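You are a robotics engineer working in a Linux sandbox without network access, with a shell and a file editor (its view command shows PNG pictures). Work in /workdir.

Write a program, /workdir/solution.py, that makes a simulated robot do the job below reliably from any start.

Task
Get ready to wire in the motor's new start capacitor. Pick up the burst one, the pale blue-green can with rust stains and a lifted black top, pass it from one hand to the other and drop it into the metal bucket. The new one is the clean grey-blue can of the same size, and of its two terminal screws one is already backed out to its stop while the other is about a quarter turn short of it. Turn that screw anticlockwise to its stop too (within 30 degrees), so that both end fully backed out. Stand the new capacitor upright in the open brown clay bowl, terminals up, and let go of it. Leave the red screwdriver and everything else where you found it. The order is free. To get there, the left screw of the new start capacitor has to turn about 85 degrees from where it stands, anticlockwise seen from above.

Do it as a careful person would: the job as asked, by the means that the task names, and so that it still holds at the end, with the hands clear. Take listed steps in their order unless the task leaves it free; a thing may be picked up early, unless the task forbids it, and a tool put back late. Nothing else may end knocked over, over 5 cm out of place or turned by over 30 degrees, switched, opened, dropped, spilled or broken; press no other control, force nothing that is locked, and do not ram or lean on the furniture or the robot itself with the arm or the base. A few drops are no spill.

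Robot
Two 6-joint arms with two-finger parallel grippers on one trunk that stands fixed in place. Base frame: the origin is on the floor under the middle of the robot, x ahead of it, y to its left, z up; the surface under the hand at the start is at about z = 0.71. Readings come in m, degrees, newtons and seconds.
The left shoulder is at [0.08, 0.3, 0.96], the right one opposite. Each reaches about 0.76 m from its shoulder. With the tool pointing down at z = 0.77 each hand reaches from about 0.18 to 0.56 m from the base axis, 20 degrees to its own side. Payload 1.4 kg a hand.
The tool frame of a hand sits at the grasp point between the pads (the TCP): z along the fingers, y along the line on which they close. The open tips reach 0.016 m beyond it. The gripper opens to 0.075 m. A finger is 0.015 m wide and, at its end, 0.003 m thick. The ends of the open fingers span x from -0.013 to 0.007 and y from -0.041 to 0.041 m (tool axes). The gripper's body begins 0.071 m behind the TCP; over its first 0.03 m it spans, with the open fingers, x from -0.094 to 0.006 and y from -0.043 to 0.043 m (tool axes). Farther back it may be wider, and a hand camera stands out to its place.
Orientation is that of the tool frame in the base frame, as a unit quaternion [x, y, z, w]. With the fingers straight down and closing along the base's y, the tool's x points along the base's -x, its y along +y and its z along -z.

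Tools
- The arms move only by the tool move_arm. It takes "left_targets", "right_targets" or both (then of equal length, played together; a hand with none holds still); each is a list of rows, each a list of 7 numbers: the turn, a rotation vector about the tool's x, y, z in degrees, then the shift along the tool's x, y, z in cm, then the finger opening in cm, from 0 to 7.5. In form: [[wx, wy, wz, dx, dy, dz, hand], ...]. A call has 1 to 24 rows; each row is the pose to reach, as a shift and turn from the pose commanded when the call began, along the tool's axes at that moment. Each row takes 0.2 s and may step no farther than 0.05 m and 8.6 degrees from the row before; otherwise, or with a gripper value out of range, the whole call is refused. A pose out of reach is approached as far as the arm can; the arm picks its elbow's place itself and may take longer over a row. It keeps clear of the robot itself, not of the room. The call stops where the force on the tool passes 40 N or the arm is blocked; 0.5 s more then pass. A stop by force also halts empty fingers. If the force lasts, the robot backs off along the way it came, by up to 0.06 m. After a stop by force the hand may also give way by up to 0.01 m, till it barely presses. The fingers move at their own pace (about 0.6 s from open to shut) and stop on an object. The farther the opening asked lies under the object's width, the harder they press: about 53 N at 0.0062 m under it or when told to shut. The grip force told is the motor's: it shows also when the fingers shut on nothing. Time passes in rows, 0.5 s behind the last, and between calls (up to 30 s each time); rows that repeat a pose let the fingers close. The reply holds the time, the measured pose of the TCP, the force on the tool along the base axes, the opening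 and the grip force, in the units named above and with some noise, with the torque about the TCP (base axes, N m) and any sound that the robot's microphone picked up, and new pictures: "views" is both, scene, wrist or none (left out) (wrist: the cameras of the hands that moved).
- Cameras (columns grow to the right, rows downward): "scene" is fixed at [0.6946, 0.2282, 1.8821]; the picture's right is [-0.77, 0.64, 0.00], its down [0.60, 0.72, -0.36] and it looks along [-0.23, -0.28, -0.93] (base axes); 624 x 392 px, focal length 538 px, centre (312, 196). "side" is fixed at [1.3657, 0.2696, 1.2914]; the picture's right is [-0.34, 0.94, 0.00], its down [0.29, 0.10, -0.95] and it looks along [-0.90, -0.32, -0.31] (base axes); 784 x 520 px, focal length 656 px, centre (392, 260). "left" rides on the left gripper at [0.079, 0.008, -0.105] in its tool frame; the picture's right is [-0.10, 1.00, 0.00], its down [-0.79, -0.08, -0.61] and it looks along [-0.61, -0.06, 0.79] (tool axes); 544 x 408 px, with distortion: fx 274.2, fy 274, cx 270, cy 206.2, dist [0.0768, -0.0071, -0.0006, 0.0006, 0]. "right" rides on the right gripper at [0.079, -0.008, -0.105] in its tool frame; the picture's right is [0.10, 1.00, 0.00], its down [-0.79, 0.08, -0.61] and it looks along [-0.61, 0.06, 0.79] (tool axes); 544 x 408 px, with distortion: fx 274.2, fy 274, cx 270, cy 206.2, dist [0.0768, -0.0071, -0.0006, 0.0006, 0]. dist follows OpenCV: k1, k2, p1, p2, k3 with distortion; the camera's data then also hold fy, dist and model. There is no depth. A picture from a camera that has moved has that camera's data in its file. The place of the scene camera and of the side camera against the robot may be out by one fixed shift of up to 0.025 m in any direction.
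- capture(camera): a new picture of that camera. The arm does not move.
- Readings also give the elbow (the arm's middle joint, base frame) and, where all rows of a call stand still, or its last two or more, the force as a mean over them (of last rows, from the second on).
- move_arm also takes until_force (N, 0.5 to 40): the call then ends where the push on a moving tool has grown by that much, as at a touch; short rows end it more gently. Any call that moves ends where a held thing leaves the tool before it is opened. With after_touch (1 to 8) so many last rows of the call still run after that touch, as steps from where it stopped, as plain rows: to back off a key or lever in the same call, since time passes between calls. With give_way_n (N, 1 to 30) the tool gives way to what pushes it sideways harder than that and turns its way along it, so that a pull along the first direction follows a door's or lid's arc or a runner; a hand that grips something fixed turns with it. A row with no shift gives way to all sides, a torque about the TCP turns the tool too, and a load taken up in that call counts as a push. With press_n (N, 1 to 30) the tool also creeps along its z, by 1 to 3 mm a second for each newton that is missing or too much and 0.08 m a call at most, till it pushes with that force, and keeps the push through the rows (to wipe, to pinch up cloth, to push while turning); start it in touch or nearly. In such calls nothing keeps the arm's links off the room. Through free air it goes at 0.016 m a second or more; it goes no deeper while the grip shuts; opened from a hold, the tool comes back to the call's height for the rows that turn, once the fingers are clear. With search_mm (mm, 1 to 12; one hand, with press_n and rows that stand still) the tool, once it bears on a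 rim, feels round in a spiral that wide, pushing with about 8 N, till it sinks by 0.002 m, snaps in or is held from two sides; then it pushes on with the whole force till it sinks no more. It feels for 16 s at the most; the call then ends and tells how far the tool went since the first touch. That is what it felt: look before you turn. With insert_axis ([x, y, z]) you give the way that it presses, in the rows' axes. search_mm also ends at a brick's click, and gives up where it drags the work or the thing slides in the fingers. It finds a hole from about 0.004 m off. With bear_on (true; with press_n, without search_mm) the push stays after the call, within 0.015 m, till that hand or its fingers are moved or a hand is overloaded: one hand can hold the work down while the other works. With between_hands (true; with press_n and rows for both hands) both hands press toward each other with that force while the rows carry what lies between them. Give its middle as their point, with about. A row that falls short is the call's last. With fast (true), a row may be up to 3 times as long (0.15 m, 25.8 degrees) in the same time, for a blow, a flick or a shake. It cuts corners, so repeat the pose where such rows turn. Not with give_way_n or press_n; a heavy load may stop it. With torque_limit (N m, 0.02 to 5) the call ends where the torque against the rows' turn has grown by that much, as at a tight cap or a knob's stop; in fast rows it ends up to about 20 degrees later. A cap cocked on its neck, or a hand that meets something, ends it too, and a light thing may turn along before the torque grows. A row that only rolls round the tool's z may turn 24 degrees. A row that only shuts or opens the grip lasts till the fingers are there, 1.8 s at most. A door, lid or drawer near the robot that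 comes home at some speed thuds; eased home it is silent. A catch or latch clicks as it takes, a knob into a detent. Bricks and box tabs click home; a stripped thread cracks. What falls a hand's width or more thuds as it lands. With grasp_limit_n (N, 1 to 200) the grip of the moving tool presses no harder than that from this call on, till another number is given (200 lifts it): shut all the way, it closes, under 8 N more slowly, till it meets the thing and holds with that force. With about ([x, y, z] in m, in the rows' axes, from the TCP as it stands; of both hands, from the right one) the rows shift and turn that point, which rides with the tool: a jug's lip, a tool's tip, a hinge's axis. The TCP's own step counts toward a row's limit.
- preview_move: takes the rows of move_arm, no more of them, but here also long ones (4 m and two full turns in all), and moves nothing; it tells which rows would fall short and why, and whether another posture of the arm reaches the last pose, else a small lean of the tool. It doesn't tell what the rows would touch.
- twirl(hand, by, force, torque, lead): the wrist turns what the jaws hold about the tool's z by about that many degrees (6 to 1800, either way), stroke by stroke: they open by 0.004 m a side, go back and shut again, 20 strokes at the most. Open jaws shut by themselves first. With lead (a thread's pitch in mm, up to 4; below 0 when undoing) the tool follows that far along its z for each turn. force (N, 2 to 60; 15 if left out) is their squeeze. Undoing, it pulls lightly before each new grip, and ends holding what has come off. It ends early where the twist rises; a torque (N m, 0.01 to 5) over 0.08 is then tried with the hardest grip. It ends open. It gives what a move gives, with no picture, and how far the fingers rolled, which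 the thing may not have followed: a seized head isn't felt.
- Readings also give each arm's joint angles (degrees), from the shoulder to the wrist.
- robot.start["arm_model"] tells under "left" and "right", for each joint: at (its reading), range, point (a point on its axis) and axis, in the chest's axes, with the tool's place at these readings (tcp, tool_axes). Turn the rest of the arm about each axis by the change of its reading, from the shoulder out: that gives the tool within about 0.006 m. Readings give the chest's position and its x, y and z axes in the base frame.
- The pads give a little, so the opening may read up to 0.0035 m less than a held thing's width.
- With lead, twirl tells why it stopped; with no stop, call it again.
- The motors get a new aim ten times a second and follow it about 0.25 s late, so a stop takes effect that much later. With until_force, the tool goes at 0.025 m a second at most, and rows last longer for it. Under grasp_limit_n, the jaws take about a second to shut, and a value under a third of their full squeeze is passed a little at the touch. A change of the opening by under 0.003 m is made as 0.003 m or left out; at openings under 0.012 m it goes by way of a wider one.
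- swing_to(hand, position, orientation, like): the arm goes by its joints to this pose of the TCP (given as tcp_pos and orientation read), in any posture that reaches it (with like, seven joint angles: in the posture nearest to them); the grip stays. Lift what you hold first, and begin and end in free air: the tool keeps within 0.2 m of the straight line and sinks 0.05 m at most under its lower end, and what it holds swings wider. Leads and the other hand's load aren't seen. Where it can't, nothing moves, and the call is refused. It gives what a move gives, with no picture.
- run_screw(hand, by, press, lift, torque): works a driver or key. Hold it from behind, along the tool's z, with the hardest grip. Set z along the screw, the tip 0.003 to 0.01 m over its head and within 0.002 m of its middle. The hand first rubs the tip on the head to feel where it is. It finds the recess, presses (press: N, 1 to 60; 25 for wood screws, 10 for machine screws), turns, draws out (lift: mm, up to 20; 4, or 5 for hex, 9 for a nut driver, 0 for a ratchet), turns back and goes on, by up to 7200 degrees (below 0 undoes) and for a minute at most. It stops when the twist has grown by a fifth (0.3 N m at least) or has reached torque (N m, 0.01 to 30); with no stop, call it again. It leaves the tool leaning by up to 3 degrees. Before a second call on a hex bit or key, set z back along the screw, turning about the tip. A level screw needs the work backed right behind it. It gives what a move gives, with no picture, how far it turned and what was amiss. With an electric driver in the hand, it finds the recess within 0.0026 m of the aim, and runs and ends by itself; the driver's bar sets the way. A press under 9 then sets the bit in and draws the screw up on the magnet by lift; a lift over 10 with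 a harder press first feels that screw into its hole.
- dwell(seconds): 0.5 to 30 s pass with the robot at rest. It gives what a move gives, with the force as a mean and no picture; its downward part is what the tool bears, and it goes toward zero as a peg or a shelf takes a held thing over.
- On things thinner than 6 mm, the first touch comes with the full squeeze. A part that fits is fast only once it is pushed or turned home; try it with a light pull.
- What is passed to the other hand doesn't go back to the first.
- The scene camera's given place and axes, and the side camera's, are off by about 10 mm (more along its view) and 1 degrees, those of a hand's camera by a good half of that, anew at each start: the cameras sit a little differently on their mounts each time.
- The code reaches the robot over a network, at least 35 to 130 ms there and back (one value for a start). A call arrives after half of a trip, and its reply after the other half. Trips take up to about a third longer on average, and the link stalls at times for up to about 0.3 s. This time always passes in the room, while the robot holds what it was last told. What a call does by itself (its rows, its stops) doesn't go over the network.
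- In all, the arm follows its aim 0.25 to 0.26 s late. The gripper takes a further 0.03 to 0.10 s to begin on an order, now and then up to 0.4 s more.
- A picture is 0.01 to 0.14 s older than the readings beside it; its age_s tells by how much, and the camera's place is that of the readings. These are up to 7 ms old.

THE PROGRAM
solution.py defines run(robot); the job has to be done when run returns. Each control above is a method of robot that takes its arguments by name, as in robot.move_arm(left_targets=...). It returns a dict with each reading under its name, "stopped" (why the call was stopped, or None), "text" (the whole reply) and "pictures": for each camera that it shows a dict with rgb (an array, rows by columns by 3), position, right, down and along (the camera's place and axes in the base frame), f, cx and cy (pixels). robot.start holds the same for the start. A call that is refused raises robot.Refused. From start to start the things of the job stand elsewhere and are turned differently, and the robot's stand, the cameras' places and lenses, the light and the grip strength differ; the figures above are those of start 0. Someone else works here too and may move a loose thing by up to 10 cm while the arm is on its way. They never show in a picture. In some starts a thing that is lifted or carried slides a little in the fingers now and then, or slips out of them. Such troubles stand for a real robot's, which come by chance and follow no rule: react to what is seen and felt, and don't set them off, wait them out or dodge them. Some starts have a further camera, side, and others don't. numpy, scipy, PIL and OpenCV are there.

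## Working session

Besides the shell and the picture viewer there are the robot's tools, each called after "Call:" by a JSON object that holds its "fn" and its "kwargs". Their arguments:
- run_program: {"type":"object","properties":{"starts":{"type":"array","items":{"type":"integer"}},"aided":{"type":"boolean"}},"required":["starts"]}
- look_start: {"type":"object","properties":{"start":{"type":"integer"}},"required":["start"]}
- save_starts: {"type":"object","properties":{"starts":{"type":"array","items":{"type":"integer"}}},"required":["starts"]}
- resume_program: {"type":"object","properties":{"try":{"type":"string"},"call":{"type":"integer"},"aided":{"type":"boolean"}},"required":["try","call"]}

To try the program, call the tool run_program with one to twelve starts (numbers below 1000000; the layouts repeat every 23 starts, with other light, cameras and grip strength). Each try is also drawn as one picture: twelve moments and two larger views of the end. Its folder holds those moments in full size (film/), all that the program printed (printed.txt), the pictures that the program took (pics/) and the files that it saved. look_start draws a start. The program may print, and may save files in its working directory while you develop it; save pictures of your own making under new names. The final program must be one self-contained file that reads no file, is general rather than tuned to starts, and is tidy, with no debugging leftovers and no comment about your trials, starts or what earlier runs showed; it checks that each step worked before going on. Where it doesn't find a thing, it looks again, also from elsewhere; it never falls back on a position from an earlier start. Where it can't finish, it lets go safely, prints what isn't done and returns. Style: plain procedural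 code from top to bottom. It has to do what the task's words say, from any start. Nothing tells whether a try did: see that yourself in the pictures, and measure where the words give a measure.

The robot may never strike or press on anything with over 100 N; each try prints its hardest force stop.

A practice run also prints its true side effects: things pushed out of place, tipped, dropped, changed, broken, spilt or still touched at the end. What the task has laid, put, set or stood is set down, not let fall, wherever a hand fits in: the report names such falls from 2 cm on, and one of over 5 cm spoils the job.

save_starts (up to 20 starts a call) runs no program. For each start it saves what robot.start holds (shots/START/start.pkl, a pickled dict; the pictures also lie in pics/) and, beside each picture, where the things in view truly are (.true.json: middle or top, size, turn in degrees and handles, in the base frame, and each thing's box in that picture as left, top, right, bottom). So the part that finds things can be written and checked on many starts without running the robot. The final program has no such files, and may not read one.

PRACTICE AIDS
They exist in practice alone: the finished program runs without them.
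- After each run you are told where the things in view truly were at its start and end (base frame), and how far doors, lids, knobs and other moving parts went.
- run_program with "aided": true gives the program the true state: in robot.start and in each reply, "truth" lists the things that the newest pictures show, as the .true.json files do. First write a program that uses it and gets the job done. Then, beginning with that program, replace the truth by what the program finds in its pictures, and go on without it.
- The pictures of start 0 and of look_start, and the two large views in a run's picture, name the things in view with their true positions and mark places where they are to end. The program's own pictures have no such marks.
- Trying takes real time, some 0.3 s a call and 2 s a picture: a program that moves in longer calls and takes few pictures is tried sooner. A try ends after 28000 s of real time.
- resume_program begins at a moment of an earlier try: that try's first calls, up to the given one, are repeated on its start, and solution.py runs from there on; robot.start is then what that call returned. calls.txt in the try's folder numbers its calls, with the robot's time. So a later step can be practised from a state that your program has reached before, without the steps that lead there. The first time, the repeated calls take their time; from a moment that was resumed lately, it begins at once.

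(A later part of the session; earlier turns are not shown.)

```bash
cd /workdir; ls runs; cat dev/src/a.py
```

```text
003_start0
004_start1
005_start1
006_start1
007_start1
008_start1
008_start8
009_start1
010_start1
011_start1
012_start1
013_start1
014_start1
014_start4
"""Bin the burst capacitor, back out the new one's left screw and stand the new one in the bowl.

Lengths are in metres and angles in degrees; poses are 4x4 matrices in the base frame.
A can's frame sits in the middle of its body: x towards the terminals, z through the label.
The dict `job` holds the robot, what it was last told and where things were last seen.
A step that fails one of its checks raises RuntimeError and is begun again.
"""

import base64
import itertools
import zlib

import cv2
import numpy as np
from numpy.linalg import inv, norm
from scipy.optimize import least_squares
from scipy.spatial.transform import Rotation

UP = np.array([0.0, 0.0, 1.0])
TABLE = 0.71
HANDS = ("left", "right")

# The things of the job.
CAN_RADIUS = 0.025
CAN_HALF = 0.0495
CAN_PROFILE = [(-CAN_HALF, 0.022), (-0.0465, 0.025), (0.0465, 0.025), (CAN_HALF, 0.0225)]
LEFT_SCREW = np.array([0.064, 0.0095, 0.004])  # top of its head, in the can's frame
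RIMS = {"bowl": (TABLE + 0.076, (0.054, 0.061)), "bucket": (TABLE + 0.258, (0.131, 0.139))}
BOWL_DEPTH = 0.066

# One of the two like blocks of print on the new can: 96 x 76 cells of 0.5 mm, two bits of ink each.
LABEL = (
@LABEL@
)
LABEL_CELL = 0.0005
LABEL_ARC = 0.0201  # radians round the can for each cell
LABEL_START = -0.043

# The hand, in its tool frame; a finger's y counts from its pad.
OPEN = 0.075
FINGERTIP = np.array([0.0065, 0.0015, 0.0155])
FINGER = np.array([
    [0.007, 0.0, 0.016], [-0.005, 0.003, 0.016], [0.007, 0.008, -0.006], [-0.03, 0.0, -0.015],
    [0.004, 0.02, -0.035], [0.003, 0.031, -0.06], [0.003, 0.0, -0.06], [-0.09, 0.0, -0.055],
    [-0.09, 0.02, -0.06]])
PALM = np.array([
    [0.006, 0.05, -0.1], [-0.094, 0.05, -0.1], [0.04, 0.005, -0.122], [0.068, 0.02, -0.112],
    [0.088, 0.02, -0.098], [0.098, 0.02, -0.118], [-0.02, 0.025, -0.18], [-0.07, 0.025, -0.18]])
PINCH = np.array([0.002, 0.0, 0.0128])  # where the top of a screw's head sits between the tips
WRIST = np.array([-0.0445, 0.0, -0.1666])
JOINTS = [0, 1, 3, 4, 5, 6]

# Places that suit the arms: where they wait, where the screw is turned, where the hands meet.
PARKING = {"left": ([0.24, 0.46, 1.06], 45, 25), "right": ([0.30, -0.42, 0.90], -25, 0)}
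BARE_SPOTS = {"left": [(0.33, -0.02, 0.81), (0.31, -0.07, 0.8), (0.33, 0.03, 0.8), (0.35, -0.03, 0.86)],
              "right": [(0.32, -0.2, 0.82), (0.31, -0.1, 0.81), (0.31, -0.28, 0.81), (0.29, -0.2, 0.86)]}
WORK_SPOT = np.array([0.385, -0.19, TABLE + CAN_RADIUS])
WORK_YAW = 15
MEETINGS = [([0.40, -0.17, 0.815], 40), ([0.37, -0.20, 0.815], 50)]
GIVING_ROLL, TAKING_ROLL = 35, -65  # the hands' leans round the can as it is passed
SCREW_YAW = -42  # the hand's heading against the can's as it takes the screw
TRIES = 8

# The bench as a grid, for looking at pictures from above.
CELL = 0.004
GRID = np.stack(np.meshgrid(np.arange(0.16, 1.0, CELL), np.arange(-0.62, 0.68, CELL),
                            indexing="ij"), -1)


# ---------------------------------------------------------------- geometry

def unit(vector):
    return vector / (norm(vector, axis=-1, keepdims=True) + 1e-12)


def shifted(vector):
    pose = np.eye(4)
    pose[:3, 3] = vector
    return pose


def turned(vector):
    pose = np.eye(4)
    pose[:3, :3] = cv2.Rodrigues(np.radians(np.array(vector, float)))[0]
    return pose


def frame(position, axes):
    """The pose with these x, y and z axes, made exactly square."""
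    u, _, v = np.linalg.svd(np.array(axes, float).T)
    pose = shifted(position)
    pose[:3, :3] = u @ v
    return pose


def frame_along(position, x, roughly_z):
    y = unit(np.cross(roughly_z, x))
    return frame(position, [unit(x), y, np.cross(unit(x), y)])


def place(pose):
    return pose[:3, 3]


def apply(pose, points):
    return points @ pose[:3, :3].T + place(pose)


def turn_between(a, b):
    """The rotation vector from a to b, in a's axes."""
    return np.degrees(Rotation.from_matrix(a[:3, :3].T @ b[:3, :3]).as_rotvec())


def turn_onto(a, b):
    """The least turn that lays direction a along direction b."""
    return turned(unit(np.cross(a, b)) * np.degrees(np.arctan2(norm(np.cross(a, b)), a @ b)))


def heading(vector):
    return np.degrees(np.arctan2(vector[1], vector[0]))


def wrapped(angle):
    return (angle + 180) % 360 - 180


def pointing(position, yaw, pitch):
    """A tool pose: fingers down, leaning by pitch towards the heading yaw, camera behind."""
    return shifted(position) @ turned(UP * yaw) @ turned([0, 180 - pitch, 0])


def lifted(pose, height):
    return shifted(UP * height) @ pose


def backed(tool, distance):
    return tool @ shifted([0, 0, -distance])


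def circle(radius, count):
    """Points round the z axis."""
    angles = np.linspace(0, 2 * np.pi, count, endpoint=False)
    return radius * np.c_[np.cos(angles), np.sin(angles), np.zeros(count)]


def can_points(count):
    return np.concatenate([circle(r, count)[:, ::-1] + [x, 0, 0] for x, r in CAN_PROFILE])


def both_sides(points, opening=0.0):
    points = points + [0, opening / 2, 0]
    return np.array([points * [1, -1, 1], points])


# ---------------------------------------------------------------- the arms' reach

def arm_model(start, hand):
    model = start["arm_model"][hand]
    chest = frame(start["chest position"], start["chest axes"])
    limits = np.array(model["range"], float)[JOINTS] + [3, -3]
    limits[2, 0] = max(limits[2, 0], 22)  # keep the elbow a little bent
    return {"at": np.array(model["at"])[JOINTS], "limits": limits,
            "points": apply(chest, np.array(model["point"])[JOINTS]),
            "axes": unit(np.array(model["axis"])[JOINTS]) @ chest[:3, :3].T,
            "tool": chest @ frame(model["tcp"], model["tool_axes"])}


def forward(arm, joints):
    """The tool's pose and each joint's point and axis at these angles."""
    pose, points, axes = np.eye(4), [], []
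    for point, axis, angle in zip(arm["points"], arm["axes"], joints - arm["at"]):
        points.append(apply(pose, point))
        axes.append(pose[:3, :3] @ axis)
        turn = turned(axis * angle)
        turn[:3, 3] = point - turn[:3, :3] @ point
        pose = pose @ turn
    return pose @ arm["tool"], np.array(points), np.array(axes)


def inverse(arm, tool):
    """The joint angles that reach this pose, or None."""
    base, (low, high) = arm["points"][0], arm["limits"].T
    swing = heading(apply(tool, WRIST) - base) - heading(apply(arm["tool"], WRIST) - base)
    joints = np.array([arm["at"][0] + swing * arm["axes"][0, 2], 40, 90, 0, 90, 0])
    for _ in range(25):
        now, points, axes = forward(arm, joints)
        miss = np.r_[apply(tool, WRIST) - apply(now, WRIST),
                     0.1 * now[:3, :3] @ np.radians(turn_between(now, tool))]
        if norm(miss) < 1e-4:
            return joints if low[5] < joints[5] < high[5] else None
        rates = np.c_[np.cross(axes, apply(now, WRIST) - points), 0.1 * axes]
        step = np.degrees(np.linalg.solve(rates @ rates.T + 1e-6 * np.eye(6), rates @ miss))
        joints = wrapped(joints + np.clip(step, -40, 40))
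        joints[:5] = np.clip(joints[:5], low[:5], high[:5])
    return None


def outwards(job, hand, point):
    """The level direction from the hand's shoulder to a point."""
    return unit((point - job["arm"][hand]["points"][0]) * [1, 1, 0])


def clearance(job, hand, joints, opening, load=None, targets=()):
    """The room to spare between the arm, with its load, and everything but its targets."""
    tool, links, _ = forward(job["arm"][hand], joints)
    points = np.r_[both_sides(FINGER, opening).reshape(-1, 3), both_sides(PALM).reshape(-1, 3)]
    links = np.linspace(links[2:5], links[3:6], 5).reshape(-1, 3)
    girth = np.r_[np.zeros(len(points)), np.full(len(links), 0.04)]
    if load is not None:
        body = np.r_[can_points(8), [[0.072, 0, 0]]]
        points, girth = np.r_[apply(load, body), points], np.r_[np.full(len(body), -0.004), girth]
    points = np.r_[apply(tool, points), links]
    gaps = [points[:, 2] - TABLE - 0.003]
    for name, pose in job["seen"].items():
        if name in targets:
            continue
        local = apply(inv(pose), points)
        if name in RIMS:
            side = norm(local[:, :2], axis=1) - RIMS[name][1][1] - 0.1 * np.minimum(local[:, 2], 0)
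            gaps.append(np.maximum(side, local[:, 2]) - (0.025 if name == "bucket" else 0.005))
        else:
            local[:, 0] -= np.clip(local[:, 0], -0.04, 0.05)
            gaps.append(norm(local, axis=1) - CAN_RADIUS - 0.006)
    return (np.array(gaps) - girth).min()


def reachable(job, hand, tools, opening=OPEN, load=None, targets=()):
    for tool in tools:
        joints = inverse(job["arm"][hand], tool)
        if joints is None or clearance(job, hand, joints, opening, load, targets) < 0:
            return False
    return True


def first_reachable(job, hand, tools, load=None):
    return next((tool for tool in tools if reachable(job, hand, [tool], load=load)), None)


# ---------------------------------------------------------------- moving

def tool_pose(job, hand):
    reply = job["reply"]
    axes = Rotation.from_quat(reply[hand + "_orientation"]).as_matrix().T
    return frame(reply[hand + "_tcp_pos"], axes)


def joint_angles(job, hand):
    return np.array(job["reply"][hand + "_joint angles"])[JOINTS]


def opening_of(job, hand):
    return job["reply"][hand + "_opening"]


def follow(job, hand, path, step=0.04, turn=8, rest=1, **options):
    """Play straight lines through the poses of path. Tells whether an asked-for touch ended it."""
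    poses, last = [], job["aim"][hand]
    for target in path:
        shift, spin = place(target) - place(last), turn_between(last, target)
        count = int(max(norm(shift) / step, norm(spin) / turn)) + 1
        poses += [shifted(shift * k / count) @ last @ turned(spin * k / count)
                  for k in range(1, count + 1)]
        last = target
    poses += [last] * rest
    for first in range(0, len(poses), 24):
        aim, part = job["aim"][hand], poses[first:first + 24]
        rows = [np.r_[turn_between(aim, pose), 100 * place(inv(aim) @ pose),
                      100 * job["grip"][hand]].tolist() for pose in part]
        reply = job["reply"] = job["robot"].move_arm(**{hand + "_targets": rows}, **options)
        job["aim"][hand] = part[-1]
        stopped = reply["stopped"]
        if stopped or "out of reach" in reply["text"]:
            job["aim"][hand] = tool_pose(job, hand)
        if stopped and "until_force" in options and "as was asked" in stopped:
            return True
        if stopped:
            raise RuntimeError(stopped)
    return False


def reach(job, hand, goal, step=0.02, tolerance=0.002):
    """Go straight to goal, then make up for the soft joints until the readings agree."""
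    follow(job, hand, [goal], step)
    for _ in range(3):
        miss = inv(tool_pose(job, hand)) @ goal
        if norm(place(miss)) < tolerance:
            return
        if norm(place(miss)) > 0.035:
            break
        follow(job, hand, [job["aim"][hand] @ miss], step, rest=2)
    if norm(place(goal) - place(tool_pose(job, hand))) > 0.01:
        raise RuntimeError(f"the {hand} hand was held back on its way")


def rise(job, hand, height, step=0.02):
    """Lift the hand straight up from where it is, as far as the arm allows."""
    now = tool_pose(job, hand)
    for part in (1, 0.8, 0.6, 0.4, 0.2):
        goal = lifted(job["aim"][hand], place(now)[2] - place(job["aim"][hand])[2] + height * part)
        if inverse(job["arm"][hand], goal) is not None:
            follow(job, hand, [goal], step)
            return


def joint_path(corners):
    path = []
    for a, b in zip(corners, corners[1:]):
        path += list(np.linspace(a, b, int(np.abs(b - a).max() / 5) + 2)[1:])
    return path


def travel(job, hand, goal):
    """Go to goal by the joints, over the shortest of some routes that clears everything."""
    arm, load = job["arm"][hand], job["held"][hand]
    start, end = joint_angles(job, hand), inverse(arm, goal)
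    if end is None:
        raise RuntimeError(f"a pose is out of the {hand} arm's reach")

    def room(joints):
        return clearance(job, hand, joints, job["grip"][hand], load)

    def ways_up(joints):
        tool = forward(arm, joints)[0]
        ways = [inverse(arm, lifted(tool, height)) for height in (0.05, 0.12, 0.25)]
        ways += [np.array([joints[0], -5, 100, 10, 90, joints[5]])]
        return [[]] + [[way] for way in ways if way is not None]

    routes = [joint_path([start, *a, *b, end]) for a in ways_up(start) for b in ways_up(end)]
    needed = min(0.02, room(start) - 0.002, room(end) - 0.002)
    for route in sorted(routes, key=len):
        if all(room(joints) > needed for joints in route):
            follow(job, hand, [forward(arm, joints)[0] for joints in route[:-1]] + [goal])
            return
    raise RuntimeError(f"no clear way for the {hand} arm")


def park(job, hand):
    spot = pointing(*PARKING[hand])
    if norm(place(spot) - place(job["aim"][hand])) > 0.01:
        travel(job, hand, spot)


def set_grip(job, hand, opening, force=200):
    job["grip"][hand] = opening
    follow(job, hand, [], rest=6, grasp_limit_n=force)
    return opening_of(job, hand)


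def holds_can(job, hand):
    return job["grip"][hand] == 0 and 0.043 < opening_of(job, hand) < 0.055


def let_go(job, hand, opening=OPEN):
    job["held"][hand] = None
    if set_grip(job, hand, opening) < opening - 0.005:
        raise RuntimeError(f"the {hand} hand didn't open")


def lower(job, hand, goal):
    """Lower the held can until it bears on something, which should be with the tool at goal."""
    for _ in range(7):
        before = tool_pose(job, hand)
        height = place(before)[2] - place(goal)[2]
        target = lifted(goal, 0.025 if height > 0.045 else min(height, 0) - 0.02)
        touched = follow(job, hand, [job["aim"][hand] @ inv(before) @ target], 0.004, until_force=6)
        left = place(tool_pose(job, hand))[2] - place(goal)[2]
        if left < 0.01 and (touched or height - left < 0.004):
            return
        if height - left < 0.002 or left < -0.015:
            break
    raise RuntimeError("the can didn't come to rest at the height that it should")
```

```bash
cd /workdir; cat dev/src/b.py
```

```text
# ---------------------------------------------------------------- cameras

def camera_pose(picture):
    return frame(picture["position"], [picture["right"], picture["down"], picture["along"]])


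def project(cam, points):
    local = apply(inv(cam["pose"]), points)
    x, y = np.moveaxis(np.clip(local[..., :2] / np.maximum(local[..., 2:], 1e-3), -2, 2), -1, 0)
    k1, k2, p1, p2, k3 = cam["distortion"]
    r = x * x + y * y
    gain = 1 + r * (k1 + r * (k2 + r * k3))
    return cam["centre"] + cam["focal"] * np.stack(
        [x * gain + 2 * p1 * x * y + p2 * (r + 2 * x * x),
         y * gain + 2 * p2 * x * y + p1 * (r + 2 * y * y)], -1)


def sample(image, pixels):
    pixels = pixels.astype(np.float32)
    return cv2.remap(image, pixels[..., 0], pixels[..., 1], cv2.INTER_LINEAR, borderValue=0)


def visible(cam, pixels):
    return sample(cam["clear"], pixels) > 0.99


def cover(cam, points, margin, value=0):
    """Mark the part of the picture that these points span as hidden."""
    hull = cv2.convexHull(project(cam, points).round().astype(np.int32))
    cv2.fillConvexPoly(cam["clear"], hull, value)
    cv2.polylines(cam["clear"], [hull], True, value, 2 * int(margin) + 1)


def view(job, name):
    """A new picture with its corrected camera, and the robot's own parts marked as hidden."""
    picture = job["robot"].capture(camera=name)["pictures"][name]
    rgb = np.asarray(picture["rgb"], np.float32)
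    cam = {"pose": camera_pose(picture), "rgb": rgb, "log": np.log(rgb + 12),
           "clear": np.ones(rgb.shape[:2], np.float32),
           "focal": np.array([picture["f"], picture.get("fy", picture["f"])]),
           "centre": np.array([picture["cx"], picture["cy"]]),
           "distortion": picture.get("dist", np.zeros(5))}
    if name in HANDS:
        tool = cam["tool"] = cam["pose"] @ inv(job["mount"][name])
        cam["pose"] = shifted(tool[:3, :3] @ job["offset"][name]) @ cam["pose"]
        for finger in both_sides(FINGER, opening_of(job, name)):
            cover(cam, apply(tool, finger), 4)
        cam["clear"][int(project(cam, apply(tool, np.array([0.006, 0, -0.06])))[1]):] = 0
        return cam
    cam["pose"] = shifted(job["offset"][name]) @ cam["pose"]
    scale = cam["focal"][0] / (place(cam["pose"])[2] - 1.0)
    for hand in HANDS:
        tool, links, _ = forward(job["arm"][hand], joint_angles(job, hand))
        for k in range(1, 5):
            cover(cam, links[k:k + 2], 0.05 * scale)
        for part in (both_sides(FINGER, opening_of(job, hand)), both_sides(PALM)):
            cover(cam, apply(tool, part.reshape(-1, 3)), 0.008 * scale)
        if job["held"][hand] is not None:
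            cover(cam, apply(tool @ job["held"][hand], can_points(8)), 0.005 * scale)
    return cam


def find_fingertip(shade, pixel, span):
    """The topmost point of the dark finger within span of this pixel."""
    zoom = 4
    x, y = np.maximum(np.round(pixel).astype(int) - span, 0)
    window = cv2.resize(shade[y:y + 2 * span + 24, x:x + 2 * span], None, fx=zoom, fy=zoom,
                        interpolation=cv2.INTER_CUBIC)
    dark = window <= (1 + np.percentile(window, 3)) / 2
    _, parts, sizes, _ = cv2.connectedComponentsWithStats(dark.astype(np.uint8))
    rows, columns = np.nonzero(parts == sizes[1:, cv2.CC_STAT_AREA].argmax() + 1)
    top = rows < rows.min() + 2 * zoom
    return np.array([x, y]) + (np.array([columns[top].mean(), rows[top].mean()]) + 0.5) / zoom - 0.5


def calibrate(job, hand):
    """Find where the hand's camera really sits, from the fingertips at two openings."""
    for spot in BARE_SPOTS[hand]:
        tool = pointing(spot, heading(outwards(job, hand, spot)), 0)
        if not reachable(job, hand, [tool]):
            continue
        travel(job, hand, tool)
        shots = []
        for opening in (OPEN, 0.016):
            tips = both_sides(FINGERTIP, set_grip(job, hand, opening))
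            cam = view(job, hand)
            shots.append((cam, apply(cam["tool"], tips), cam["rgb"].mean(2) + 5))
        set_grip(job, hand, OPEN)
        found, shift = [], 0
        for (cam, tips, grey), (_, _, other), span in zip(shots, shots[::-1], (45, 16)):
            change = grey / other / np.median((grey / other)[:140])
            shade = np.minimum(np.maximum(change, grey / np.median(grey[100:150])), 1)
            found.append([find_fingertip(shade, pixel + shift, span) for pixel in project(cam, tips)])
            shift = np.mean(found[-1] - project(cam, tips), 0)

        def miss(x):
            return np.ravel([project(dict(cam, pose=shifted(cam["tool"][:3, :3] @ x[:3] / 1000)
                                          @ cam["pose"] @ turned(UP * x[3])), tips) - pixels
                             for (cam, tips, _), pixels in zip(shots, found)])

        fit = least_squares(miss, np.zeros(4))
        trace("calibrate", hand, fit.x, fit.fun)
        if np.abs(fit.fun).max() < 1.2 and norm(fit.x[:3]) < 35:
            job["offset"][hand] = job["offset"][hand] + fit.x[:3] / 1000
            return
    raise RuntimeError(f"the {hand} camera can't make out its fingertips")


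# ---------------------------------------------------------------- fitting shapes to pictures

def vertex(before, at, after):
    """Where the parabola through three samples peaks, from the middle one."""
    return np.clip(0.5 * (before - after) / np.minimum(before - 2 * at + after, -1e-6), -1, 1)


def normals(pixels):
    along = unit(np.roll(pixels, -1, 0) - np.roll(pixels, 1, 0))
    return np.c_[along[:, 1], -along[:, 0]]


def find_edges(cam, pixels, across, span, blue, contrast):
    """The best edge within span pixels across each point: its place, if found, if in sight.

    An edge scores by how much bluer its inside is and by its plain contrast, with these weights.
    """
    steps = np.arange(-span - 2, span + 2.1, 0.5)
    lines = pixels[:, None] + steps[:, None] * across[:, None]
    along = across[:, None, ::-1] * [1, -1]
    colours = sum(sample(cam["log"], lines + k * along) for k in (-1.5, -0.5, 0.5, 1.5)) / 4
    colours = (colours[:, :-2] + colours[:, 1:-1] + colours[:, 2:]) / 3
    change = colours[:, :-4] - colours[:, 4:]
    clear = visible(cam, lines)
    score = blue * (change[..., 2] - change[..., 0]) + contrast * np.minimum(norm(change, axis=2), 1)
    score *= clear[:, :-6] & clear[:, 6:]
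    best = (score * np.exp(-0.2 * (steps[3:-3] / span) ** 2)).argmax(1).clip(1, score.shape[1] - 2)
    before, at, after = (score[np.arange(len(best)), best + k] for k in (-1, 0, 1))
    offset = steps[best + 3] + 0.5 * vertex(before, at, after)
    in_sight = clear[:, np.abs(steps) < 2.6].all(1)
    return pixels + offset[:, None] * across, in_sight & (at > 0.04), in_sight


def adjust(cam, pose, points, pixels, across, slack):
    """Move the pose so that its points fall on the pixels, measured along across."""
    def moved(x):
        return shifted(x[:3] / 100) @ pose @ turned(x[3:] * 6)

    def miss(x):
        return ((project(cam, apply(moved(x), points)) - pixels) * across).sum(1)

    x = np.zeros(6)
    rates = np.array([miss(probe / 100) - miss(x) for probe in np.eye(6)]).T * 100
    for _ in range(8):
        off = miss(x)
        weighted = rates.T / (slack ** 2 + off ** 2)
        x -= np.linalg.solve(weighted @ rates + np.eye(6), weighted @ off + x)
    return moved(x), np.abs(miss(x))


def can_outline(cam, can):
    """Points of the can that lie on its outline, their pixels and the outward directions."""
    points = can_points(72)
    local = apply(inv(cam["pose"]) @ can, points)
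    flat = local[:, :2] / np.maximum(local[:, 2:], 1e-3)
    hull = cv2.convexHull(flat.astype(np.float32), returnPoints=False)[:, 0]
    corners = points[np.r_[hull, hull[0]]]
    way = np.r_[0, np.cumsum(norm(np.diff(corners, axis=0), axis=1))]
    even = np.linspace(0, way[-1], 120, endpoint=False)
    points = np.stack([np.interp(even, way, corners[:, k]) for k in range(3)], 1)
    pixels = project(cam, apply(can, points))
    return points, pixels, normals(pixels)


def fit_outline(cam, can, spans):
    """Fit the can to its outline. Gives its pose and the share of the outline that agrees."""
    for span in spans:
        points, pixels, across = can_outline(cam, can)
        edges, found, in_sight = find_edges(cam, pixels, across, span, 1, 0.12 if span < 8 else 0)
        if found.sum() < 20:
            return can, 0
        can, miss = adjust(cam, can, points[found], edges[found], across[found], max(span / 4, 0.7))
    return can, (miss < 1.2).sum() / max(in_sight.sum(), 50)


def best_fit(cam, can):
    """Fit the outline from close by and from afar, and give the best fit."""
    fits = [fit_outline(cam, can, (6, 3, 2))]
    if fits[0][1] < 0.9:
        fits += [fit_outline(cam, can @ shifted([x, 0, 0]), (20, 12, 6, 3, 2)) for x in (0, -0.014, 0.014)]
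    return max(fits, key=lambda fit: fit[1])


def fit_rim(cam, pose, radii):
    """Fit a rim's two edges. Gives its pose and the share of them that agrees."""
    points = np.concatenate([circle(radius, 60) for radius in radii])
    for span in (3, 3, 2, 2):
        pixels = project(cam, apply(pose, points))
        across = np.r_[normals(pixels[:60]), normals(pixels[60:])]
        edges, found, in_sight = find_edges(cam, pixels, across, span, 0, 0.6)
        if found.sum() < 30:
            return pose, 0
        pose, miss = adjust(cam, pose, points[found], edges[found], across[found], 0.7)
    return pose, (miss < 0.8).sum() / max(in_sight.sum(), 80)


def label_ink():
    """The whole label, unrolled: rows run round the can, columns along it."""
    packed = np.frombuffer(zlib.decompress(base64.b85decode(LABEL)), np.uint8)
    block = ((packed[:, None] >> np.array([6, 4, 2, 0])) & 3).reshape(96, 76).astype(np.float32)
    first, second, upper = (np.pad(block / 3, ((0, 0), (k, 78 - k))) for k in (0, 1, 78))
    return cv2.GaussianBlur((first + second) / 2 + upper, (0, 0), 0.7)


def label_point(row, column):
    angle, x = np.broadcast_arrays((row - 47.5) * LABEL_ARC, LABEL_START + LABEL_CELL * column)
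    return np.stack([x, CAN_RADIUS * np.sin(angle), CAN_RADIUS * np.cos(angle)], -1)


def unroll(cam, can, rows, columns):
    """The ink seen on the can's side, over the label and so many cells beyond; where it's seen."""
    points = label_point(np.arange(-rows, 96 + rows)[:, None], np.arange(-columns, 154 + columns))
    pixels = project(cam, apply(can, points))
    eye = place(inv(can) @ cam["pose"])
    facing = (unit(points * [0, 1, 1]) * unit(eye - points)).sum(-1)
    seen = (facing > 0.3) & visible(cam, pixels) & (np.abs(points[..., 0] + 0.0035) < 0.042)
    grey = sample(cam["rgb"], pixels)[..., 1]
    paper = cv2.morphologyEx(cv2.blur(grey, (2, 2)), cv2.MORPH_CLOSE, np.ones((1, 23)))
    return np.clip(1 - grey / (cv2.blur(paper, (15, 1)) + 5), 0, 1) * seen, seen


def match_label(cam, can, label):
    """Look for the label all round the can. Gives the best likeness and the pose that it means."""
    rows, columns = 157, 24
    ink, seen = unroll(cam, can, rows, columns)
    ink, label = cv2.GaussianBlur(ink, (0, 0), 1.3) * seen, cv2.GaussianBlur(label, (0, 0), 1.3)
    seen, ones = seen.astype(np.float32), np.ones_like(label)

    def sums(a, b):
        return cv2.matchTemplate(a, b, cv2.TM_CCORR)

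    count, a, b = sums(seen, ones) + 1, sums(ink, ones), sums(seen, label)
    spread = (sums(ink * ink, ones) - a * a / count) * (sums(seen, label * label) - b * b / count)
    likeness = (sums(ink, label) - a * b / count) / np.sqrt(np.maximum(spread, 1))
    likeness *= np.sqrt(np.clip(count / 4000, 0, 1))
    row, column = np.unravel_index(likeness.argmax(), likeness.shape)
    return likeness[row, column], (can @ shifted([(column - columns) * LABEL_CELL, 0, 0])
                                   @ turned([np.degrees((rows - row) * LABEL_ARC), 0, 0]))


def label_marks(cam, can, label, span):
    """Points of the label and the pixels where the print round them is found."""
    ink, seen = unroll(cam, can, span, span)
    points, found, size = [], [], 24
    for row, column in itertools.product(range(0, 73, 12), range(0, 131, 13)):
        patch = label[row:row + size, column:column + size]
        if patch.std() < 0.06 or seen[row + span:, column + span:][:size, :size].mean() < 0.99:
            continue
        window = ink[row:row + size + 2 * span, column:column + size + 2 * span]
        score = cv2.matchTemplate(window, patch, cv2.TM_CCOEFF_NORMED)
        i, j = np.unravel_index(score.argmax(), score.shape)
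        if score[i, j] > 0.55 and 0 < i < 2 * span and 0 < j < 2 * span:
            middle = np.array([row, column]) + (size - 1) / 2
            off = [i + vertex(*score[i - 1:i + 2, j]), j + vertex(*score[i, j - 1:j + 2])]
            points.append(label_point(*middle))
            found.append(label_point(*(middle + off - span)))
    return np.reshape(points, (-1, 3)), project(cam, apply(can, np.reshape(found, (-1, 3))))


def read_label(cam, can):
    """The new can's exact pose from its label, either way round, or None if it doesn't show."""
    label = label_ink()
    likeness, can = max((match_label(cam, can @ turned(UP * flip), label) for flip in (0, 180)),
                        key=lambda match: match[0])
    if likeness < 0.55:
        trace("label unlike", likeness)
        return None
    for span in (6, 4, 3):
        marks, pixels = label_marks(cam, can, label, span)
        if len(marks) < 12:
            trace("label few marks", likeness, len(marks))
            return None
        points, outline, across = can_outline(cam, can)
        edges, found, _ = find_edges(cam, outline, across, 3, 1, 0.12)
        can, miss = adjust(cam, can, np.r_[marks, marks, points[found]],
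                           np.r_[pixels, pixels, edges[found]],
                           np.r_[np.repeat(np.eye(2), len(marks), 0), 0.3 * across[found]], 0.3)
    trace("label", likeness, len(marks), np.median(miss[:2 * len(marks)]))
    return can if np.median(miss[:2 * len(marks)]) < 0.2 else None


def ends_of(cam, can):
    """The can's pose with its label out of sight: the end with the black top shows the way."""
    eye = place(cam["pose"]) - place(can)
    axis = can[:3, 0] * np.sign(can[:3, 0] @ eye)
    can = frame_along(place(can), axis, -eye)
    end = circle(0.012, 16)[:, ::-1] + [CAN_HALF, 0, 0]
    side = np.linspace([-0.03, 0, -CAN_RADIUS], [0.04, 0, -CAN_RADIUS], 16)
    end, side = np.median(sample(cam["rgb"], project(cam, apply(can, np.array([end, side])))), (1, 2))
    trace("ends", end, side)
    return can if end < 0.45 * side else can @ turned(UP * 180)


def slot_angle(cam, can):
    """How far the left screw's slot is from lying along the can, and how clearly it shows."""
    angles = np.arange(-90, 90, 5)
    strip = np.stack(np.meshgrid(np.linspace(-0.0024, 0.0024, 9), np.arange(-8, 9) * 0.0003, [0]),
                     -1)[:, :, 0]
    depths = []
    for angle in angles:
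        points = apply(can @ shifted(LEFT_SCREW) @ turned(UP * angle), strip)
        grey = sample(cam["log"], project(cam, points)).mean(2)
        depths.append(np.percentile((grey[:-8] + grey[8:]) / 2 - grey[4:-4], 30, axis=1).max())
    return angles[np.argmax(depths)], max(depths)


# ---------------------------------------------------------------- finding things

def from_above(cam, height):
    pixels = project(cam, np.dstack([GRID, np.full(GRID.shape[:2], height)]))
    return sample(cam["log"], pixels), visible(cam, pixels)


def filtered(image, kernel):
    return cv2.filter2D(image.astype(np.float32), -1, kernel.astype(np.float32),
                        borderType=cv2.BORDER_CONSTANT)


def bench_colour(cam):
    colours, seen = from_above(cam, TABLE)
    near = seen & (GRID[..., 0] > 0.28) & (GRID[..., 0] < 0.8) & (np.abs(GRID[..., 1]) < 0.4)
    colours = colours[near & (colours.max(2) < 5.55)]
    if len(colours) < 50:
        return np.median(cam["log"], (0, 1))
    return np.median(colours[colours[:, 1] >= np.median(colours[:, 1])], 0)


def find_rim(cam, name, near, lift=0.0):
    """The best circle of the rim's size: how much of it is an edge, and its pose."""
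    height, radii = RIMS[name]
    colours, seen = from_above(cam, height + lift)
    seen = cv2.erode(seen.astype(np.float32), np.ones((4, 4)))
    gx, gy = np.gradient(cv2.GaussianBlur(colours, (0, 0), 0.6), axis=(0, 1))
    weight = seen / ((gx * gx + gy * gy).sum(2) + 0.004)
    cells = int(radii[1] / CELL) + 3
    x, y = np.mgrid[-cells:cells + 1, -cells:cells + 1] * CELL
    ring = sum(np.exp(-0.5 * ((np.hypot(x, y) - radius) / 0.003) ** 2) for radius in radii)
    ring, twice = ring / ring.sum(), 2 * np.arctan2(y, x)
    score = (filtered((gx * gx - gy * gy).sum(2) * weight, ring * np.cos(twice))
             + filtered(2 * (gx * gy).sum(2) * weight, ring * np.sin(twice)))
    score /= np.maximum(filtered(seen, ring), 0.85 if near is None else 0.6)
    if near is not None:
        score *= norm(GRID - place(near)[:2], axis=2) < 0.125
    i, j = np.array(np.unravel_index(score[1:-1, 1:-1].argmax(), np.subtract(score.shape, 2))) + 1
    off = CELL * np.array([vertex(*score[i - 1:i + 2, j]), vertex(*score[i, j - 1:j + 2])])
    return score[i, j], shifted(np.r_[GRID[i, j] + off, height + lift])


def blue_patches(cam, count):
    """The poses of lying cans that would best explain the bluish patches on the bench."""
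    colours, seen = from_above(cam, TABLE + 0.032)
    colours = colours - bench_colour(cam)
    blue = (np.clip(colours[..., 2] - colours[..., 0], 0, 0.35)
            * np.clip((colours[..., 1] + 0.9) / 0.4, 0, 1) * seen)
    x, y = np.mgrid[-22:23, -22:23] * CELL
    yaws, scores = np.arange(0, 180, 15), []
    for yaw in np.radians(yaws):
        u, v = np.abs([x * np.cos(yaw) + y * np.sin(yaw), y * np.cos(yaw) - x * np.sin(yaw)])
        inner = (u < 0.046) & (v < 0.022)
        outer = (u < 0.075) & (v < 0.046) & ((u > 0.058) | (v > 0.03))
        scores.append(filtered(blue, inner / inner.sum() - outer / outer.sum()))
    best, yaw, cans = np.max(scores, 0) * (GRID[..., 0] < 0.86), yaws[np.argmax(scores, 0)], []
    while len(cans) < count and best.max() > 0.05:
        cell = np.unravel_index(best.argmax(), best.shape)
        cans.append(shifted(np.r_[GRID[cell], TABLE + CAN_RADIUS]) @ turned(UP * yaw[cell]))
        best[norm(GRID - GRID[cell], axis=2) < 0.045] = 0
    return cans


def can_tint(cam, can):
    """How much bluer and how much greener than the bench the can is."""
    facing = frame_along(place(can), can[:3, 0], place(cam["pose"]) - place(can))
    spots = np.stack(np.meshgrid(np.linspace(-0.04, 0.04, 17), np.linspace(-0.015, 0.015, 7), [0.02]),
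                     -1)[:, :, 0]
    pixels = project(cam, apply(facing, spots))
    colours = sample(cam["log"], pixels)[visible(cam, pixels)] - bench_colour(cam)
    if len(colours) < 10:
        return 0.0, 0.0
    blue, green = colours @ [-1, 0, 1], colours @ [-0.5, 1, -0.5]
    paint = blue >= np.median(blue)
    return np.median(blue[paint]), np.median(green[paint])


def upright(position):
    return frame_along(np.r_[position[:2], TABLE + CAN_HALF], UP, [-1, 0, 0])


def identify(job, cam, name, can):
    """The full pose of this fitted can if it is the named one, else None."""
    blue, green = can_tint(cam, can)
    labelled = read_label(cam, can)
    trace("identify", name, blue, green, labelled is not None)
    if labelled is not None:
        return labelled if name == "new" else None
    if blue < 0.08 or (green > 0.022) != (name == "burst"):
        return None
    return ends_of(cam, can)


def measure_can(job, hand, name, guess):
    """The named can's pose as the hand's camera sees it, near the guess or anywhere, or None."""
    cam = view(job, hand)
    if "bowl" in job["seen"]:
        hide_bowl_wall(cam, job["seen"]["bowl"])
    patches = blue_patches(cam, 3)
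    fits = [best_fit(cam, start) for start in [guess] + patches + [upright(place(p)) for p in patches]]
    for can, share in sorted(fits, key=lambda fit: 3 * norm(place(fit[0]) - place(guess)) - fit[1]):
        if share > 0.6 and -0.01 < place(can)[2] - TABLE < 0.11:
            trace("outline", name, place(guess), place(can), share)
            can = identify(job, cam, name, can)
            if can is not None:
                return can
    return None


def hide_bowl_wall(cam, bowl):
    """Mark the bowl's near wall as hiding what is behind it."""
    clear, (inner, outer) = cam["clear"].copy(), RIMS["bowl"][1]
    if apply(inv(cam["pose"]), place(bowl))[2] > 0.1:
        wall = np.r_[circle(outer, 24), circle(0.045, 24) - UP * (RIMS["bowl"][0] - TABLE)]
        cover(cam, apply(bowl, wall), 0)
        cover(cam, apply(bowl, circle(inner - 0.004, 24)), 0, value=1)
        cam["clear"] *= clear


def measure_held(job, hand):
    """Bring up to date how the can sits between the fingers."""
    if not holds_can(job, hand):
        raise RuntimeError(f"the {hand} hand doesn't hold the can")
    cam = view(job, hand)
    held = job["held"][hand]
    starts = [cam["tool"] @ turned([0, pivot, 0]) @ held for pivot in (0, 12, -12)]
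    for start, spans in itertools.product(starts, ((6, 3, 2), (24, 12, 6, 3, 2))):
        can, share = fit_outline(cam, start, spans)
        labelled = read_label(cam, can) if job["holding"] == "new" else None
        now = inv(cam["tool"]) @ (can if labelled is None else labelled)
        between_pads = abs(place(now)[1]) < 0.005 and abs(now[1, 0]) < 0.12
        trace("held", hand, share, place(now), now[:3, 0], place(held), held[:3, 0])
        if between_pads and now[:3, 0] @ held[:3, 0] > 0.5 and (share > 0.6 or labelled is not None):
            job["held"][hand] = now
            return


def sight_rim(job, name, near):
    """Look for the bowl or the bucket with the scene camera. Tells whether it showed clearly."""
    score, rim = find_rim(view(job, "scene"), name, near)
    trace("sight", name, score, place(rim))
    if score > 0.43:
        job["seen"][name] = rim
    return score > 0.43


def survey_rim(job, name):
    """Find the bowl or the bucket near where it was; else move the arms aside and look all over."""
    if name not in job["seen"] or not sight_rim(job, name, job["seen"][name]):
        for hand in HANDS:
            park(job, hand)
        if not any(sight_rim(job, name, near) for near in (job["seen"].get(name), None)):
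            raise RuntimeError(f"the {name} can't be seen")
    return job["seen"][name]


def survey_cans(job, name):
    """Where the scene camera sees cans lying, the most like the named one first."""
    cam = view(job, "scene")
    if "bucket" in job["seen"]:
        cover(cam, apply(job["seen"]["bucket"], np.r_[circle(0.145, 24), circle(0.1, 24) - UP * 0.26]), 1)
    ranked = []
    for can in blue_patches(cam, 6):
        share, (blue, green) = fit_outline(cam, can, (3, 2, 2))[1], can_tint(cam, can)
        trace("patch", place(can), share, blue, green)
        if share > 0.7 and blue > 0.12:
            ranked.append((share - 15 * abs(green - (0.036 if name == "burst" else 0.005)), can))
    return [can for _, can in sorted(ranked, key=lambda entry: -entry[0])]
```

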